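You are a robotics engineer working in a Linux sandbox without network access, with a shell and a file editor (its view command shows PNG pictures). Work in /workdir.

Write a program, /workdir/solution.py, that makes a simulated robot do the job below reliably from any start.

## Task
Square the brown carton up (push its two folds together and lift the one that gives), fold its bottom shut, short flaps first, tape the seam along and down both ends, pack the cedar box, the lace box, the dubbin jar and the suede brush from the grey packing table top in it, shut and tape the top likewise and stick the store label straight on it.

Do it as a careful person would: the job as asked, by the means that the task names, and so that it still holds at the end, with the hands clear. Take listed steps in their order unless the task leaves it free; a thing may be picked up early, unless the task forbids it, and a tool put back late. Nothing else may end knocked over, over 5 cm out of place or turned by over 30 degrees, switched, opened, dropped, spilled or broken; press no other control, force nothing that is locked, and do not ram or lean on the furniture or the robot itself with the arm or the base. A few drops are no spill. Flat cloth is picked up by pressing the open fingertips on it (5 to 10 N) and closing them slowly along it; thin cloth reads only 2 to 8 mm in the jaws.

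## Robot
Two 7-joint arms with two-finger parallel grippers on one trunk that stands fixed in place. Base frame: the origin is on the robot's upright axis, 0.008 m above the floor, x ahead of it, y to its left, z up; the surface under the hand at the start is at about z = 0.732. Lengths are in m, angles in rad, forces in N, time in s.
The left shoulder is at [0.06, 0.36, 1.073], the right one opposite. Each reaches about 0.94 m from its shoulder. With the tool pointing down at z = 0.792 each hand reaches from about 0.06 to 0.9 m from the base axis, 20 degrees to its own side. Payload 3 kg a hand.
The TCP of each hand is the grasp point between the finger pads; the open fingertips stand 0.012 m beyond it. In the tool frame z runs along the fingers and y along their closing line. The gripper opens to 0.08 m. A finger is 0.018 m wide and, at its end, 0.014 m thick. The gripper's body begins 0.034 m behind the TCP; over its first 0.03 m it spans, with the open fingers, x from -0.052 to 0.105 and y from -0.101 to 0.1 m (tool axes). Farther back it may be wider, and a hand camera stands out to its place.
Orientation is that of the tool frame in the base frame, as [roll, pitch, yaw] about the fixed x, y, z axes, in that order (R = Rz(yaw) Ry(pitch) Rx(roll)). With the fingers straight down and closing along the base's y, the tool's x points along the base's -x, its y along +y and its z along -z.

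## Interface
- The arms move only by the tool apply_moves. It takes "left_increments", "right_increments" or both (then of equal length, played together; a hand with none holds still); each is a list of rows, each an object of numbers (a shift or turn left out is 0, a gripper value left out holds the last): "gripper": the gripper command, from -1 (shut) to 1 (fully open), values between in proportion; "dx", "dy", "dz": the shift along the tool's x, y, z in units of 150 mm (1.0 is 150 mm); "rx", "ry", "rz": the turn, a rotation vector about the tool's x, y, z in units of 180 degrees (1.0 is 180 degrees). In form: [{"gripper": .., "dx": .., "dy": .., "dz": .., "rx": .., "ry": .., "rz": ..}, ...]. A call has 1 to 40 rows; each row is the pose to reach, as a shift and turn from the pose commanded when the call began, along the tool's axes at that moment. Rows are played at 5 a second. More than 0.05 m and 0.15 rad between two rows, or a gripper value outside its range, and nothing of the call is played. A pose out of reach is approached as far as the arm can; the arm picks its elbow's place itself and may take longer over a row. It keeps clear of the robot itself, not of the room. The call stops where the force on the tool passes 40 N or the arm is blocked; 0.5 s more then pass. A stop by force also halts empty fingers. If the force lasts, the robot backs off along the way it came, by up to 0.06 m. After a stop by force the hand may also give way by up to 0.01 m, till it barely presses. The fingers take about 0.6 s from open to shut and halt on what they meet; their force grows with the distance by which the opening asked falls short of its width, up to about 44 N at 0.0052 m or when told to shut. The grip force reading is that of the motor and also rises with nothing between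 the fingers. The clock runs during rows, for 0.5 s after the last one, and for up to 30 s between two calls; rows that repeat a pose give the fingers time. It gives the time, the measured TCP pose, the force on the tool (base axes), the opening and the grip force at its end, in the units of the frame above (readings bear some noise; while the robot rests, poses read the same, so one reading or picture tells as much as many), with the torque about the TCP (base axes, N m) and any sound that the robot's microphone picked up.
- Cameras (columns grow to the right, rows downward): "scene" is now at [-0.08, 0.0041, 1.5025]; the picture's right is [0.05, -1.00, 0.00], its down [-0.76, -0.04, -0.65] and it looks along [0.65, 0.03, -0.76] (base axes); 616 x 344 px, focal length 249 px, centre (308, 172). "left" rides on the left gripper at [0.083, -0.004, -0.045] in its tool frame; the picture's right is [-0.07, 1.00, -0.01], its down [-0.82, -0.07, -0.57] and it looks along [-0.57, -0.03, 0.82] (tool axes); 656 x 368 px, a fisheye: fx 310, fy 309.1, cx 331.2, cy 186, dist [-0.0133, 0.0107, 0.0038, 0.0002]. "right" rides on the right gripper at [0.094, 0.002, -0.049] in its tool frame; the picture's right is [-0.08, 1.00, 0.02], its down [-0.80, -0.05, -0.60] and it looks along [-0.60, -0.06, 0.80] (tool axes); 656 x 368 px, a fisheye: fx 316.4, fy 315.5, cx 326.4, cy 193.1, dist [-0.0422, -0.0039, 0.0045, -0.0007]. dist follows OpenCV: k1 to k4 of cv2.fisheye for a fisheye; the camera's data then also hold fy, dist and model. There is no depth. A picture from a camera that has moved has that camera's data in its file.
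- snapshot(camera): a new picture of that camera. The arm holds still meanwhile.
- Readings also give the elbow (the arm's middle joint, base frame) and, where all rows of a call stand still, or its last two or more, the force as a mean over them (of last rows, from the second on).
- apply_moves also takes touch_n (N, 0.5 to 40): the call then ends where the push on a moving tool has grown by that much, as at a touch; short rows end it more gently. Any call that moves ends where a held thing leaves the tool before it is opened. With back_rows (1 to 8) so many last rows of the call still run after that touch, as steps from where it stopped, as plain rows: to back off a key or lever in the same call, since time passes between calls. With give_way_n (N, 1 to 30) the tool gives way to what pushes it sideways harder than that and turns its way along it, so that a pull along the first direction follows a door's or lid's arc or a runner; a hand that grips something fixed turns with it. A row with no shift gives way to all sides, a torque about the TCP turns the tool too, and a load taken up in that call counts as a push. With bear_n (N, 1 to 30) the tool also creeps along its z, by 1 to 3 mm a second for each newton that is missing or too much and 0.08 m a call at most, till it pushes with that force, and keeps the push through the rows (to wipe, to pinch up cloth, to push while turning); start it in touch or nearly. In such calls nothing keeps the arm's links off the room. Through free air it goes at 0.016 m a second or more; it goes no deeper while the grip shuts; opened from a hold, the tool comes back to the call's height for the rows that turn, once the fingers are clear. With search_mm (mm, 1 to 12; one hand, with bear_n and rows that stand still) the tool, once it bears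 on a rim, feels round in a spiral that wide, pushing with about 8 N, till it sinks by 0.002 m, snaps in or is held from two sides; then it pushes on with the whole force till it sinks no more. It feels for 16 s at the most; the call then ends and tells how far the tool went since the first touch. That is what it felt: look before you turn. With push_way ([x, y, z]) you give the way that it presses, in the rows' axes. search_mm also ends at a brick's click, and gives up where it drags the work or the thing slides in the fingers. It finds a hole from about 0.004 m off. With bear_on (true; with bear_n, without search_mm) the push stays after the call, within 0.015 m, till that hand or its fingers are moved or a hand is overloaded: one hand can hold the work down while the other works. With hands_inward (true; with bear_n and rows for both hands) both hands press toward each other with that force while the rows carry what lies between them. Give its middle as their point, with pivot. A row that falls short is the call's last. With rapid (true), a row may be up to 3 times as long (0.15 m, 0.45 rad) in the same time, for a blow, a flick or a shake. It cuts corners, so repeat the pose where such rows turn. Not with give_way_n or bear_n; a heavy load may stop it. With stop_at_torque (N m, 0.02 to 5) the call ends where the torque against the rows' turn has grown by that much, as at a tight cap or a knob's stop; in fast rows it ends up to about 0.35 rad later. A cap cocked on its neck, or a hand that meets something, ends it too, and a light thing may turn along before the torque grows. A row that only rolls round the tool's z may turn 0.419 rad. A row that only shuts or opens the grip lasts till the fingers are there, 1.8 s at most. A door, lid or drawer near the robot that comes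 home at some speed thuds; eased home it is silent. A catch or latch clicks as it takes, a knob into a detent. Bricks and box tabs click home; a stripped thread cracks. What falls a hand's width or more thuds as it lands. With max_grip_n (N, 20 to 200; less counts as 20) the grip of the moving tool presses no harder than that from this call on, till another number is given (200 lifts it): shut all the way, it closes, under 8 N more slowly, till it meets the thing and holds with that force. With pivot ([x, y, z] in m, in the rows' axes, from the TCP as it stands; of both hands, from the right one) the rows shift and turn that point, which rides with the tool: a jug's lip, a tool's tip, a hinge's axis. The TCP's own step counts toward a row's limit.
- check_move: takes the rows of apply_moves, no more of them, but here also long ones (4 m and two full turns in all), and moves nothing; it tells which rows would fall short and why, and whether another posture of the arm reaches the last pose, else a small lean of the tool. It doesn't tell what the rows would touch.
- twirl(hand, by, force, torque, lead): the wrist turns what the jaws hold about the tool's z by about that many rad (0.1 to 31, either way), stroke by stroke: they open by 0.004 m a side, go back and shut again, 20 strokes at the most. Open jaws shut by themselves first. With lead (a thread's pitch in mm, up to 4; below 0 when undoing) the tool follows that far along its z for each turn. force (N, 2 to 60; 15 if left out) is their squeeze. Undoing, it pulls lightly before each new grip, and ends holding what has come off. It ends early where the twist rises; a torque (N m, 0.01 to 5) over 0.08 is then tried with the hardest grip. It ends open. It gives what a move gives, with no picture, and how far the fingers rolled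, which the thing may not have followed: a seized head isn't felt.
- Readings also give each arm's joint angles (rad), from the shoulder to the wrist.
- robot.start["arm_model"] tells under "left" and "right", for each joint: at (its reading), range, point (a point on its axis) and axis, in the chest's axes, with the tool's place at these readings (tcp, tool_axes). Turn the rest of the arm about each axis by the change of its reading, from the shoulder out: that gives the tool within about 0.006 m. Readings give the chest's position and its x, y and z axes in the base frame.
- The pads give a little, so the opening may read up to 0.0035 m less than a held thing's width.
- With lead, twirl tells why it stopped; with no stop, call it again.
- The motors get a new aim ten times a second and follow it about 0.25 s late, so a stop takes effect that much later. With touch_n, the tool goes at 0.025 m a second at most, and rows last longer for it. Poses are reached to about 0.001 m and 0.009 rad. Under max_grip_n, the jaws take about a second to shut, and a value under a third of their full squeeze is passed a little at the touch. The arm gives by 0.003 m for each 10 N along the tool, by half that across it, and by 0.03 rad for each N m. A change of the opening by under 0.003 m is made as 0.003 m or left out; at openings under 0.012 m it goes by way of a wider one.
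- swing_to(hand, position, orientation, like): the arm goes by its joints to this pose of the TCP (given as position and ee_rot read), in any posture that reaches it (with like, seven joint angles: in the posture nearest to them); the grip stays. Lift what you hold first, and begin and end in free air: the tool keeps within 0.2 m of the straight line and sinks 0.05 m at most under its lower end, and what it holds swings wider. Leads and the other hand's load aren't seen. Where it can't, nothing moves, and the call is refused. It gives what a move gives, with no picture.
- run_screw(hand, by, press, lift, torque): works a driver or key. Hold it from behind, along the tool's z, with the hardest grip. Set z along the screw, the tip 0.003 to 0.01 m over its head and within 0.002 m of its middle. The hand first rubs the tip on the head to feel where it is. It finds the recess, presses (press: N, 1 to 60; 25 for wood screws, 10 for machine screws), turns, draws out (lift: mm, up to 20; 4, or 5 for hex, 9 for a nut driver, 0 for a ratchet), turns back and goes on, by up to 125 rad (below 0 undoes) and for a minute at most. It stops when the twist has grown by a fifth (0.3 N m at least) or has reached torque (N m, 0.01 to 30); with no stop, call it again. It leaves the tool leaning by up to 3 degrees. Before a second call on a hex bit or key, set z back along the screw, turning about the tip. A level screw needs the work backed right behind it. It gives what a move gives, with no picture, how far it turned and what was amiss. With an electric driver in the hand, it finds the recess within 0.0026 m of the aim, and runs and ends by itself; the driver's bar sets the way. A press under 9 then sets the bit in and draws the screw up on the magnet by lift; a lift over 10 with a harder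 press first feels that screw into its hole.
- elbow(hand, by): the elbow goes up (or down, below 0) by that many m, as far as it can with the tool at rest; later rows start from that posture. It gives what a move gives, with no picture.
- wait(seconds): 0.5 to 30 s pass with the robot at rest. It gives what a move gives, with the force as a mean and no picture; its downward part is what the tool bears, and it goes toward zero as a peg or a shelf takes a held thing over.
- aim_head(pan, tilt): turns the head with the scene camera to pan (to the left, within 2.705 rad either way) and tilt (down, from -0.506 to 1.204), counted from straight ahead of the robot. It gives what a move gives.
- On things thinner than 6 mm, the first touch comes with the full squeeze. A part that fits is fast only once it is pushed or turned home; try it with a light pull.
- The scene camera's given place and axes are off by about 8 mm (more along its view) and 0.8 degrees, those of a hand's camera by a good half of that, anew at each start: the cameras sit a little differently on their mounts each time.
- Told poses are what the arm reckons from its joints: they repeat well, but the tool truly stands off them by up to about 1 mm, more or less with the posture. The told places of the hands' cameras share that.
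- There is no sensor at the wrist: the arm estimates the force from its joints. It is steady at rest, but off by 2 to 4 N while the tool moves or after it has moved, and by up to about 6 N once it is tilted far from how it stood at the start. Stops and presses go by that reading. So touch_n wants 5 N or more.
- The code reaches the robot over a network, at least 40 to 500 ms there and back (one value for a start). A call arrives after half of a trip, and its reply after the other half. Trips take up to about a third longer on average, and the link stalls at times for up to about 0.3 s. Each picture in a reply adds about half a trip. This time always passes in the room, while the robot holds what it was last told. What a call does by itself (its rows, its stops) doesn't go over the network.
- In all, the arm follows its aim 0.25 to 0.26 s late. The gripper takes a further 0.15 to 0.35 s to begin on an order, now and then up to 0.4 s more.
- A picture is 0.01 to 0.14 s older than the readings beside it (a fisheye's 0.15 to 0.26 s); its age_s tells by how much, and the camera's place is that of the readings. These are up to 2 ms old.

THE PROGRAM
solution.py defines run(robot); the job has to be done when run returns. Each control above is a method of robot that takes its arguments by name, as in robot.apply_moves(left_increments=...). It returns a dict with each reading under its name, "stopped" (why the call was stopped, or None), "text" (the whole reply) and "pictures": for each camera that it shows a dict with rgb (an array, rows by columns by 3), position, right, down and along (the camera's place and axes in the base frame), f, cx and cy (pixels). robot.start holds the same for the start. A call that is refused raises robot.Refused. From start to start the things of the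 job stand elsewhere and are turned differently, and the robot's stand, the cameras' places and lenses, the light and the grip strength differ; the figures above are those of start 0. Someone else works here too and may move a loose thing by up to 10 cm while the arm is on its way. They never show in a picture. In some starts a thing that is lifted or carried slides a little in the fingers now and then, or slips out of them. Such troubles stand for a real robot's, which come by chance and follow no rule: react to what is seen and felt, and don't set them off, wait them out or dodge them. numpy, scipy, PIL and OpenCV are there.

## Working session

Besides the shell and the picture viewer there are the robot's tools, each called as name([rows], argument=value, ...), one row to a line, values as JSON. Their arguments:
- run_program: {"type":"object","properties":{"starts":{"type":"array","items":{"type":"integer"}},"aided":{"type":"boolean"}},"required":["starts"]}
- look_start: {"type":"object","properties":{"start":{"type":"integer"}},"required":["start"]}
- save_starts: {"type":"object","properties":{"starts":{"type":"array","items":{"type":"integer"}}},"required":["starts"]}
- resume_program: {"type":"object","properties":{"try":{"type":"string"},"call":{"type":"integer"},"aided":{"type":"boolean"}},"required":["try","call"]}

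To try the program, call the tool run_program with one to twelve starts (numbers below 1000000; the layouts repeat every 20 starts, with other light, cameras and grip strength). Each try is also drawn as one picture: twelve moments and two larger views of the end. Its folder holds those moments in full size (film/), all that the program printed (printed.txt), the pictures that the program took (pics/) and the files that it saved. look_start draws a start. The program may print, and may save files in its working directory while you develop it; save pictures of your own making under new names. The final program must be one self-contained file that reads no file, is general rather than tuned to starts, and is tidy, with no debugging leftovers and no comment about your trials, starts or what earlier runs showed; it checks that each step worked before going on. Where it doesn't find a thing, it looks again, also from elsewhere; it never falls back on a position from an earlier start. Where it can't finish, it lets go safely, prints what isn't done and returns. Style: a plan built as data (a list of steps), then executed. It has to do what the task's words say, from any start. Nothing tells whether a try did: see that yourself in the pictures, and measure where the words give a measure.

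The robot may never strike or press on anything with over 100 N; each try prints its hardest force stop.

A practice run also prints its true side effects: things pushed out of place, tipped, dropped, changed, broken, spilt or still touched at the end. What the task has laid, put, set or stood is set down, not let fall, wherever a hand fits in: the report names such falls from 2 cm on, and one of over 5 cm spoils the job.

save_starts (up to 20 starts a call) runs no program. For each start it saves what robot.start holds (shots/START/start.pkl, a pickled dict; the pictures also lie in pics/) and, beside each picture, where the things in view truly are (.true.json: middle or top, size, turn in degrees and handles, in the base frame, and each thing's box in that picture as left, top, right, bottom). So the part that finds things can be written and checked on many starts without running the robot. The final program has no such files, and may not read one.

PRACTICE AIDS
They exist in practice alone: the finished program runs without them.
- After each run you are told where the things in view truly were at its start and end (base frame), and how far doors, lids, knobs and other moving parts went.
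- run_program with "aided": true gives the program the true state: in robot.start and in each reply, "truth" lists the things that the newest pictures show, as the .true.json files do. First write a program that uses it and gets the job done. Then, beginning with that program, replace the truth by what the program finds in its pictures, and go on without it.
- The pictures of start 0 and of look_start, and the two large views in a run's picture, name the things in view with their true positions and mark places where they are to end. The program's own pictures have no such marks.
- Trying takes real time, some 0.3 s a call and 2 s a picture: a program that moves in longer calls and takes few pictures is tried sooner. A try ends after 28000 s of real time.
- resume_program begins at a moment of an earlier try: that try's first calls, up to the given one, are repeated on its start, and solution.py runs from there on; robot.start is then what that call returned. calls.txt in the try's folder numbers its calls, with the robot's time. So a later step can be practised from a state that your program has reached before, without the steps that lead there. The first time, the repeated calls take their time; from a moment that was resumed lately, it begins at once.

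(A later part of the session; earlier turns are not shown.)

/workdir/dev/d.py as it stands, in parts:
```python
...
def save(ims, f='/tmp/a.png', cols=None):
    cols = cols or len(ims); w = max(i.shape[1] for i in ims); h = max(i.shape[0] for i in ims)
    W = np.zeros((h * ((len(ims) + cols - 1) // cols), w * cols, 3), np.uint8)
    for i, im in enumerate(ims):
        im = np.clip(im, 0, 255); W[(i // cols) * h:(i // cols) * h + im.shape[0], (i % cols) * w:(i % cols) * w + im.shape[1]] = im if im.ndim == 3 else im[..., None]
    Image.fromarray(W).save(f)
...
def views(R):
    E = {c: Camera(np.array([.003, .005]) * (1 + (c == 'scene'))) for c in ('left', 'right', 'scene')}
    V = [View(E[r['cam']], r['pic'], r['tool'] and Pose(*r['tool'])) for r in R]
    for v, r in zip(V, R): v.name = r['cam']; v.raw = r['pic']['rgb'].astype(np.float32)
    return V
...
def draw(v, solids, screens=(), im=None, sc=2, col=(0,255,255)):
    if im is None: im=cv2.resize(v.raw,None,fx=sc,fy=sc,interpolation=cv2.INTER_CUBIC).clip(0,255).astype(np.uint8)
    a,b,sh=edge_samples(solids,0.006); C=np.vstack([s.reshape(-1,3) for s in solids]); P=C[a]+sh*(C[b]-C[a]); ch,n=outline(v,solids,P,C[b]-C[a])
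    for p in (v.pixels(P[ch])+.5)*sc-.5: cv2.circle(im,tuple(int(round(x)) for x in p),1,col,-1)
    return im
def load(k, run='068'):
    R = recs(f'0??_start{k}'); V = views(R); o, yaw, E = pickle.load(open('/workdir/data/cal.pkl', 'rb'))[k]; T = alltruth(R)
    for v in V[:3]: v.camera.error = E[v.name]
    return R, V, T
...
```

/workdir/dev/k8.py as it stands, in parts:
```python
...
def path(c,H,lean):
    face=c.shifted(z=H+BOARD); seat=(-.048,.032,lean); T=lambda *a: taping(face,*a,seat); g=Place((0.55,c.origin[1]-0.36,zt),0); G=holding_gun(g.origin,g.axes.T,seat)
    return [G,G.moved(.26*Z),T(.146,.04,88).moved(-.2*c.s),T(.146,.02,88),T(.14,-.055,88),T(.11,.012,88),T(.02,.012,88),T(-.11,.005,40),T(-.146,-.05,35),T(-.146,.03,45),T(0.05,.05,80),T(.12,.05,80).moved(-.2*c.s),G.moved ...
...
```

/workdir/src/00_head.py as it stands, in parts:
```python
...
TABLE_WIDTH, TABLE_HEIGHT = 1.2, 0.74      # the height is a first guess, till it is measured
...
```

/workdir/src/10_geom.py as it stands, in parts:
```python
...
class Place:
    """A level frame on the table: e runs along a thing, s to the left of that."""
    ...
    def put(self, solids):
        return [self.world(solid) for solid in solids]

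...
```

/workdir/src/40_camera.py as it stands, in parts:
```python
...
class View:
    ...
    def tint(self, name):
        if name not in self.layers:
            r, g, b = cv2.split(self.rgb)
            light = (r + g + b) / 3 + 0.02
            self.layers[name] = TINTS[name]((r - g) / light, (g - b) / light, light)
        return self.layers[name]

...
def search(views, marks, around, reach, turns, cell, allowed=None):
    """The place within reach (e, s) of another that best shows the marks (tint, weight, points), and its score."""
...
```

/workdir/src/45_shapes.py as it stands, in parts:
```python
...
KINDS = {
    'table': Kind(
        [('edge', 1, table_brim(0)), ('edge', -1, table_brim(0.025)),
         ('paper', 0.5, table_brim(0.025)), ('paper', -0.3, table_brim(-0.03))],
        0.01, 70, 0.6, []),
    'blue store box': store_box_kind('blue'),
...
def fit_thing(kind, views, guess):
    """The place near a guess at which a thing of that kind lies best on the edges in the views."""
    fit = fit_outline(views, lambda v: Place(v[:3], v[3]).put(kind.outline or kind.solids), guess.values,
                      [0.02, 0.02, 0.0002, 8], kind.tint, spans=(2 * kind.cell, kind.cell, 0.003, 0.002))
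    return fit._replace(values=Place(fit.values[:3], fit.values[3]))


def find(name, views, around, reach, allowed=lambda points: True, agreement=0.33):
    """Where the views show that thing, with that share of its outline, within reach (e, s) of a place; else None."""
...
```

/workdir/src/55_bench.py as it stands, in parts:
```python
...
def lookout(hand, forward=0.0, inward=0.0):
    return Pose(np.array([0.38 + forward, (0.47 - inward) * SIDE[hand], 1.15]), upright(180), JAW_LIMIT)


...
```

```bash
cd /workdir && cat dev/sh.py dev/d.py dev/q1.py; diff <(sed -n '/^def roll_tape/,/^def tape_seen/p' src_114/60_steps.py) /dev/null | cut -c1-190; sed -n '/^def tape_seam/,/^def turn_over/p' src_114/60_steps.py
```

```text
"""sh.py run cols cam slice [x0 x1 y0 y1] : recorded pictures"""
exec(open('/workdir/dev/d.py').read())
a=sys.argv[1:]; R=[r for r in recs(a[0]) if r['cam'][0] in a[2]]; R=eval(f'R[{a[3]}]') if ':' in a[3] else [r for r in R if r['call'] in eval(f'[{a[3]}]')]
x0,x1,y0,y1=map(int,a[4:8]) if len(a)>4 else (0,999,0,999); print([r['call'] for r in R])
save([r['pic']['rgb'][y0:y1,x0:x1] for r in R],cols=int(a[1]))
"""offline access to src + recordings"""
import glob, pickle, sys, os, shutil
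from PIL import Image
exec(''.join(open(f).read() for f in sorted(glob.glob('/workdir/src/[0-7]*.py'))))
np.set_printoptions(precision=4, suppress=True, linewidth=200)
def keep():
    for f in glob.glob('/workdir/runs/*/rec.pkl'):
        shutil.move(f, '/workdir/data/' + f.split('/')[-2] + '.pkl')
def recs(name):
    keep(); R = pickle.load(open(sorted(glob.glob(f'/workdir/data/{name}*.pkl'))[0], 'rb'))
    for r in R:
        if 'pic' in r: r['pic']['rgb'] = cv2.imdecode(r['pic']['rgb'], 1)
    return R
def save(ims, f='/tmp/a.png', cols=None):
    cols = cols or len(ims); w = max(i.shape[1] for i in ims); h = max(i.shape[0] for i in ims)
    W = np.zeros((h * ((len(ims) + cols - 1) // cols), w * cols, 3), np.uint8)
    for i, im in enumerate(ims):
        im = np.clip(im, 0, 255); W[(i // cols) * h:(i // cols) * h + im.shape[0], (i % cols) * w:(i % cols) * w + im.shape[1]] = im if im.ndim == 3 else im[..., None]
    Image.fromarray(W).save(f)
import json
def shot(k):
    S = pickle.load(open(f'/workdir/shots/{k}/start.pkl', 'rb')); T = {}
    for c in ('right', 'left', 'scene'):
        d = json.load(open(f'/workdir/shots/{k}/pics/000_{c}.true.json'))
        for x in (d if isinstance(d, list) else d.get('things', d)): T[x['name']] = x
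    return [dict(tag='park', cam=c, pic=S['pictures'][c], truth=T, tool=None if c == 'scene' else (np.array(S[c + '_position']), Rotation.from_euler('xyz', S[c + '_ee_rot']).as_matrix(), 0.08)) for c in ('left', 'right', 'scene')]
def views(R):
    E = {c: Camera(np.array([.003, .005]) * (1 + (c == 'scene'))) for c in ('left', 'right', 'scene')}
    V = [View(E[r['cam']], r['pic'], r['tool'] and Pose(*r['tool'])) for r in R]
    for v, r in zip(V, R): v.name = r['cam']; v.raw = r['pic']['rgb'].astype(np.float32)
    return V
def alltruth(R): return {k: v for r in R for k, v in r['truth'].items()}
def true_flat(T):
    zt = T['red tape gun']['foot_top_z'][0]
    l, k = np.array(T['brown carton left wall']['centre']), np.array(T['brown carton back wall']['centre']); u = unit((k - l) * [1, 1, 0]); c = l + 0.11 * u; c[2] = zt
    return Place(c, heading(u))
def draw(v, solids, screens=(), im=None, sc=2, col=(0,255,255)):
    if im is None: im=cv2.resize(v.raw,None,fx=sc,fy=sc,interpolation=cv2.INTER_CUBIC).clip(0,255).astype(np.uint8)
    a,b,sh=edge_samples(solids,0.006); C=np.vstack([s.reshape(-1,3) for s in solids]); P=C[a]+sh*(C[b]-C[a]); ch,n=outline(v,solids,P,C[b]-C[a])
    for p in (v.pixels(P[ch])+.5)*sc-.5: cv2.circle(im,tuple(int(round(x)) for x in p),1,col,-1)
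    return im
def load(k, run='068'):
    R = recs(f'0??_start{k}'); V = views(R); o, yaw, E = pickle.load(open('/workdir/data/cal.pkl', 'rb'))[k]; T = alltruth(R)
    for v in V[:3]: v.camera.error = E[v.name]
    return R, V, T
def ortho(v, P):
    px = v.pixels(P).astype(np.float32); return cv2.remap(v.raw, px[..., 0], px[..., 1], cv2.INTER_CUBIC).clip(0, 255)
def tplace(x, turn=0): return Place([*x['centre'][:2], x['foot_top_z'][0]], x['yaw'] + turn)
def grid(im, n):
    im = im.copy(); im[::n] = im[::n] * 0.6 + [0, 100, 100]; im[:, ::n] = im[:, ::n] * 0.6 + [0, 100, 100]; return im
def state(run, step):
    src = open('/workdir/dev/ov.py').read(); exec(src[src.index('def dec(x)'):src.index('_init, _run')], globals())
    return dec(pickle.load(open(glob.glob(f'/workdir/runs/{run}*/states.pkl')[0], 'rb'))[step][1])
def vs(run, R):
    S = state(run, 'end'); return [View(S['cameras'][r['cam']], r['pic'], r['tool'] and Pose(*r['tool'])) for r in R]
def log(*a): print(*a)
import pickle, sys, numpy as np
np.set_printoptions(precision=2, suppress=True, linewidth=220)
Q=pickle.load(open(f'/workdir/runs/{sys.argv[1]}/states.pkl','rb'))['q']
a,b=int(sys.argv[2]),int(sys.argv[3])
for c,(l,r) in Q:
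    if a<=c<=b: print(c, np.array(l[1]), np.degrees(l[0]).round().astype(int), '|', np.array(r[1]), np.degrees(r[0]).round().astype(int))
1,58d0
< def roll_tape(bench, face, seat):
<     """Roll the tape up the far end, along the seam and down the near end, while the left hand holds the flaps shut."""
<     arms, r, end, opening = bench.arms, ROLLER_RADIUS, LONG / 2 + BOARD, bench.arms.width('right')
< 
<     def roll(*stages, **options):
<         """Tells how far the roller then stands off its aim (along, up)."""
<         arms.move('right', *[taping(face, *stage, seat) for stage in stages], **options)
<         expect(arms.width('right') < opening + 0.003, 'the gun is caught and twists in the fingers')
<         log('ROLL', stages[-1][2], 'aim', (np.array(stages[-1][:2]) * 1000).round(1), 'give', ((face.local(gun_in_hand(arms.pose('right'), seat, GUN_ROLLER))[::2] - stages[-1][:2]) * 1000)
<         return face.local(gun_in_hand(arms.pose('right'), seat, GUN_ROLLER))[::2] - stages[-1][:2]
< 
<     def press(touch, way, pitch, newtons, give):
<         """Press the roller on where it is to touch, judging the force by the arm's give (m per N). Tells how deep it is aimed."""
<         def lag(depth):
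<             return -roll((*np.add(touch, np.multiply(way, depth)), pitch), step=0.004, hold=1) @ way
< 
<         free, depth = lag(-0.01), 0.001
<         push = (lag(depth) - free) / give
<         for _ in range(3):
<             depth += (newtons - push) * give + 0.001 * (push < 2)
<             push = (lag(depth) - free) / give
<             grip_gives = arms.width('right') > opening + 0.0006
<             if push > 0.8 * newtons or grip_gives:
<                 break
<         return depth
< 
<     over_seam = taping(face, end - 0.01, r + 0.008, 88, seat)
<     arms.move('right', over_seam.moved(0.135 * Z - 0.17 * face.s))
<     expect(lower_gun(arms, over_seam) < 0.002, 'the gun has slid in the fingers')
<     roll((end + r + 0.02, r + 0.012, 88), (end + r + 0.014, -0.055, 88), step=0.02)
<     bench.look('right', 'scene')  # DEV
<     depth = press((end + r, -0.055), (-1, 0), 88, 8.5, 0.0011)
<     roll((end + r - depth, -0.003, 88), (end + r - 0.003, 0.008, 88), (end + 0.005, r + 0.012, 88), step=0.007)
<     depth = press((end - 0.009, r), (0, -1), 88, 13, 0.0003)
<     expect(roll((end - 0.009, r - depth, 88))[0] < 0.004, 'the roller slides off the far edge')
<     roll((0.02, r - depth, 88), step=0.01, hold=1)
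<     arms.shift('left', 0.03 * Z, step=0.01)
<     arms.shift('left', 0.2 * face.s + 0.05 * Z)
<     arms.settle('left')
<     roll((-0.045, r - depth, 80), (0.002 - end, r - depth, 72), (-end - 0.01, r + 0.004 - depth, 70), step=0.01)
<     seat = (seat[0] + depth - 0.004, seat[1])
<     roll(*[(-end - r - 0.008, r, pitch) for pitch in range(70, 17, -13)], step=0.02)
<     arms.move('left', pressing(face, 0.05, 0.2, 0.07, 0.06), pressing(face, 0.05, 0, 0.07, 0.06), pressing(face, 0.05, 0, 0.025, 0.06))
<     arms.move('left', pressing(face, 0.05, 0, 0, 0.06), step=0.005)
<     arms.bear('left', 18)
<     roll((-end - r - 0.012, -0.006, 18), step=0.008)
<     depth = press((-end - r, -0.006), (1, 0), 18, 8.5, 0.0005)
<     roll((depth + 0.001 - end - r, -0.05, 18), step=0.007, hold=1)
<     roll((-end - r - 0.012, -0.05, 18), (-end - r - 0.012, -0.01, 25), (-end - r - 0.012, 0.04, 40), step=0.015)
<     arms.shift('left', 0.04 * Z, step=0.015)
<     arms.settle('left')
<     arms.move('left', watching('left', bench.carton.place))
<     roll((-0.08, 0.06, 60), (0.05, 0.07, 80))
<     bench.look('right', 'scene')  # DEV
<     return seat
< 
< 
< def tape_seen(views, face, points):
def tape_seam(bench):
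    if bench.gun_place:
        recover_gun(bench)
    arms, face = bench.arms, carton_at_work_place(bench, {'flaps': HALF_SHUT}, {'flaps': SHUT}).face
    arms.both((holding_long_flaps(face, 0.1, JAW_LIMIT), lookout('right', 0.12, 0.1)))
    arms.move('left', holding_long_flaps(face, 0.06, JAW_LIMIT))
    arms.move('left', *[holding_long_flaps(face, up, width) for up, width in ((0.02, 0.08), (0.014, 0.065), (0.01, 0.05), (0.006, 0.035))], step=0.008)
    arms.move('left', holding_long_flaps(face, -0.003, 0.035), step=0.003)
    arms.bear('left', 18)
    seat = fetch_gun(bench)
    bench.rise('right', height=0.42, step=0.025)
    return_gun(bench, roll_tape(bench, face, seat))
    face = bench.see_carton({'flaps': SHUT}).face
    arms.both([within_reach(hand, Pose(face(0.135 * side, 0.06 * side, 0.08), pointing(-Z, side * (face.e + 0.25 * face.s))))
               for hand, side in SIDE.items()], hold=1)
    views = bench.look(*HANDS)
    expect(tape_seen(views, face, patch(LONG - 0.02, 0, 0, count=(17, 1))) > 0.9, 'the seam is not taped all along')
    for view, side in zip(views, (1, -1)):
        down_end = [(side * (LONG / 2 + BOARD), 0, -down) for down in (0.012, 0.02, 0.028, 0.036)]
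        expect(tape_seen([view], face, down_end) > 0.9, 'the tape does not run down both ends')


def turn_over(bench):
```

View /workdir/runs/115_start163/film.png

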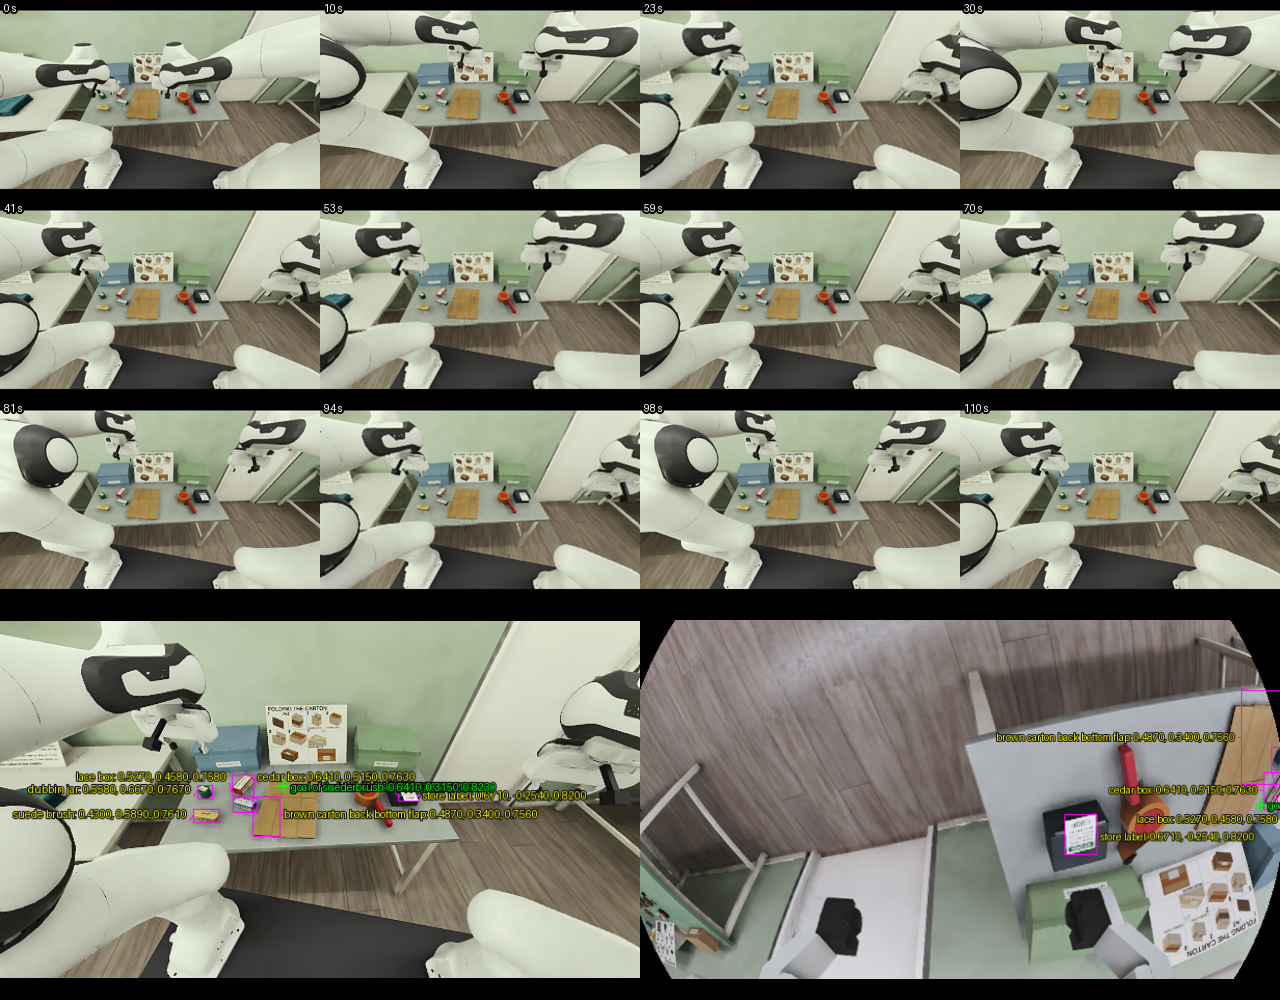

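```bash
cd /workdir && mkdir -p data/pics115 && for k in 158 159 160 161 162 163; do cp -r runs/115_start$k/pics data/pics115/$k; done; cat runs/115_start163/pics/002_left.json; cat >> dev/d.py <<'EOF'
def frecs(folder):
    """records from a run's pics folder"""
    R = []
    for f in sorted(glob.glob(folder + '/*.png'), key=lambda f: int(os.path.basename(f).split('_')[0])):
        n, c = os.path.basename(f)[:-4].split('_'); p = json.load(open(f[:-4] + '.json')); p['rgb'] = np.array(Image.open(f).convert('RGB'))
        R.append(dict(call=int(n), cam=c, pic=p, tool=None, truth={}))
    return R
EOF
cat > dev/fs.py <<'EOF'
"""fs.py folder cols cams slice|calls : pictures of a final-build run"""
exec(open('/workdir/dev/d.py').read())
a=sys.argv[1:]; R=[r for r in frecs(a[0]) if r['cam'][0] in a[2]]; R=eval(f'R[{a[3]}]') if ':' in a[3] else [r for r in R if r['call'] in eval(f'[{a[3]}]')]
x0,x1,y0,y1=map(int,a[4:8]) if len(a)>4 else (0,999,0,999); print([r['call'] for r in R])
save([r['pic']['rgb'][y0:y1,x0:x1] for r in R],cols=int(a[1]))
EOF
python3 dev/fs.py data/pics115/163 3 lrs 3:12
```

```text
{"position": [0.2887, 0.4759, 1.1941], "right": [-0.0951, 0.9945, -0.0447], "down": [0.8267, 0.104, 0.5529], "along": [0.5545, 0.0157, -0.8321], "f": 302.4, "cx": 318.3, "cy": 187.5, "fy": 301.5, "dist": [-0.0128, 0.0021, 0.0051, -0.001], "model": "fisheye", "age_s": 0.161}[2, 3, 4, 6, 7, 8, 10, 11, 12]
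```

View /tmp/a.png

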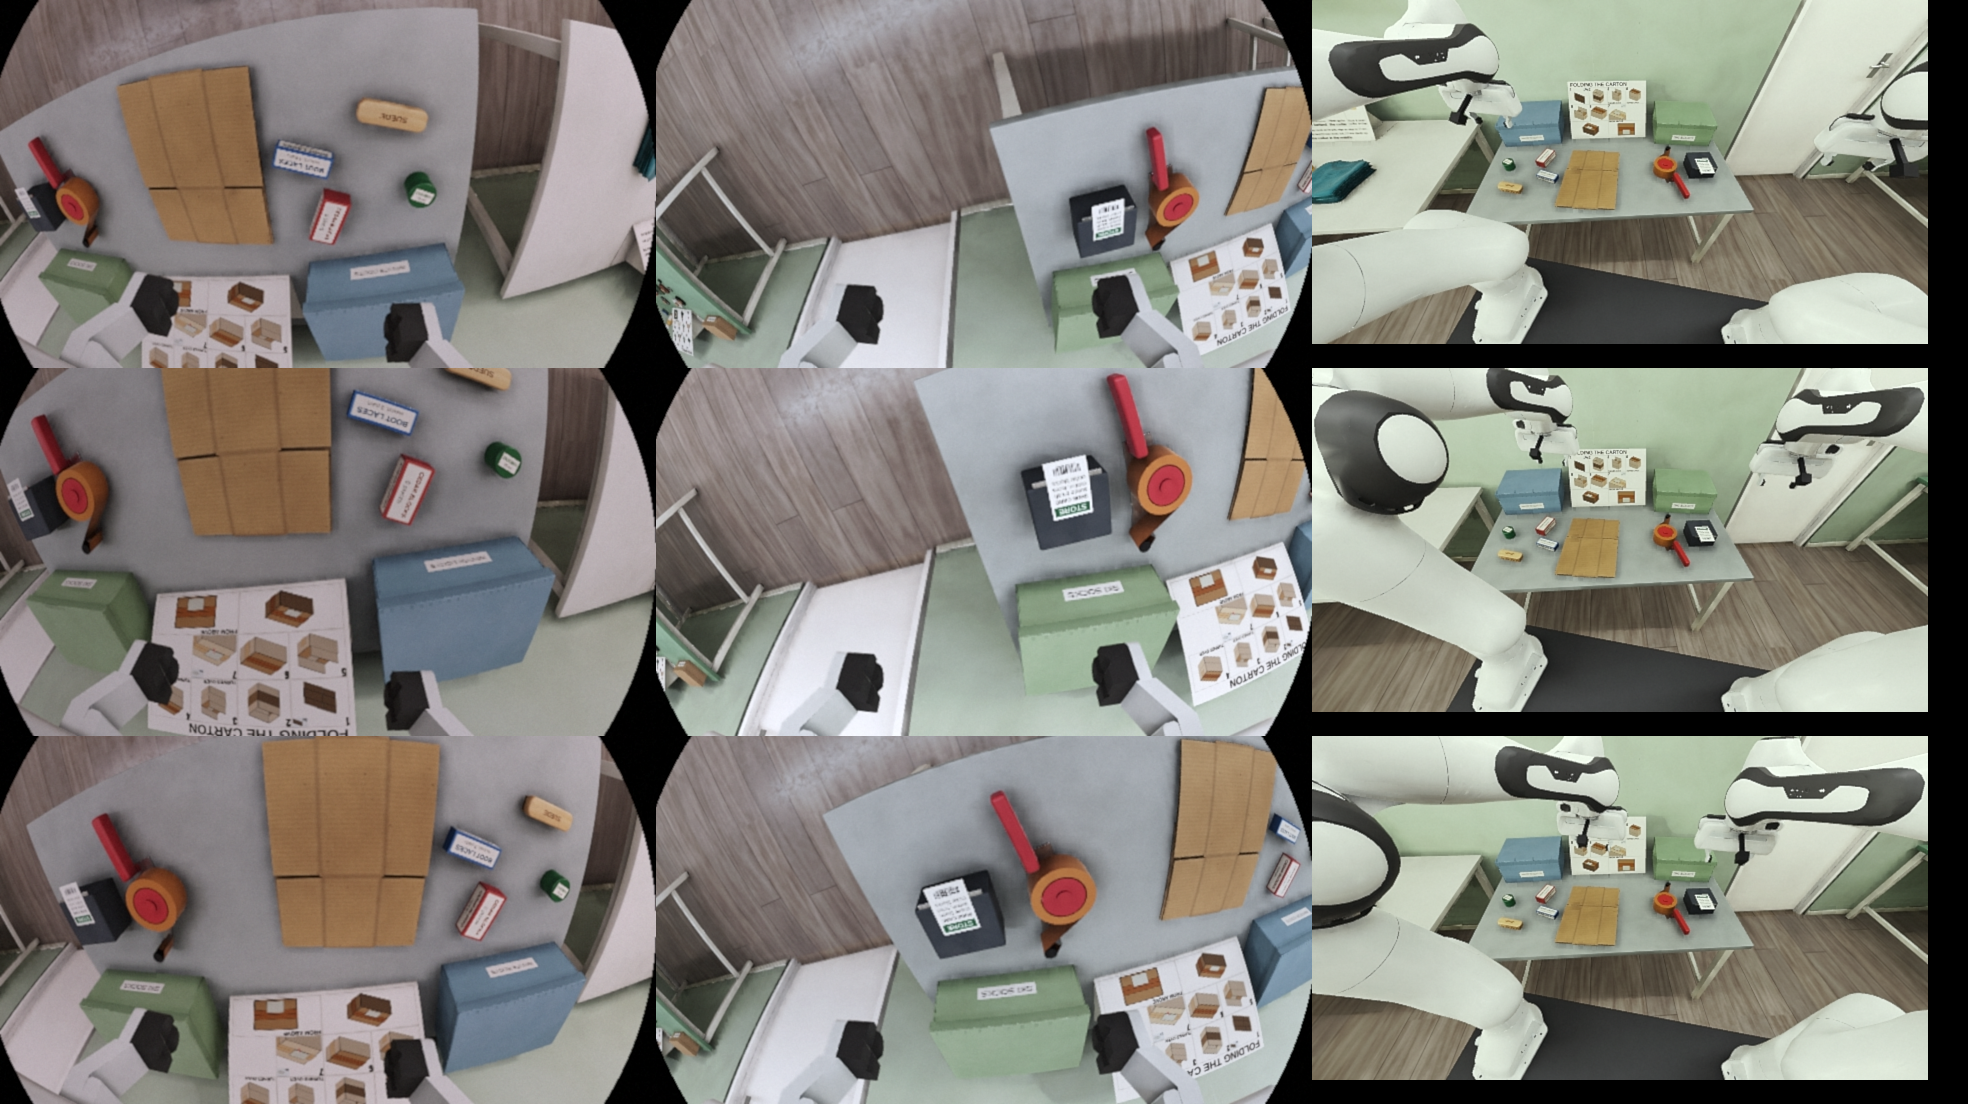

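```bash
cd /workdir && cat > /tmp/t.py <<'EOF'
exec(open('/workdir/dev/d.py').read())
R=frecs('data/pics115/163')[3:12]
for i,(f,w) in enumerate(((0, 0), (0.2, 0.1), (0.12, 0.27))):
    for r in R[3*i:3*i+2]: r['tool']=tuple(lookout(r['cam'],f,w))
V=views(R); K=KINDS['flat carton']
for v in V[:3]: print(v.name, v.camera.hue)
ims=[]
for i in range(3):
    vv=V[3*i:3*i+3]; around=Place((0.6,0,TABLE_HEIGHT),-90)
    p,sc=search(vv,K.marks,around,(0.32,0.5),np.arange(-90,90,7),K.cell); print(p.values,sc)
    f=fit_thing(K,vv,p); print(f.values.values,f.agreement,[round(fit_thing(K,[v],p).agreement,2) for v in vv], find('flat carton',vv,around,(0.32,0.5)))
    if i==0: ims=[draw(v,f.values.put(K.solids),sc=1) for v in vv]+[v.tint('tan')*255 for v in vv]
save(ims,cols=3)
EOF
python3 /tmp/t.py
```

```text
left [1.0137 0.9781 1.0079]
right [0.9657 0.9978 1.0357]
scene [0.9841 1.0434 0.972 ]
[   0.585    0.255    0.74  -173.   ] 0.8512221574783325
[   0.5773    0.2555    0.74   -173.1163] 0.2777777777777778 [0.86, 1.0, 0.72] None
[   0.585    0.27     0.74  -173.   ] 0.8694802522659302
[   0.5773    0.2563    0.74   -173.5533] 0.2847457627118644 [0.89, 0.97, 0.72] None
[   0.57     0.255    0.74  -173.   ] 0.8792059421539307
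[   0.576     0.2557    0.74   -173.0226] 0.30523255813953487 [0.94, 0.75, 0.72] None
```

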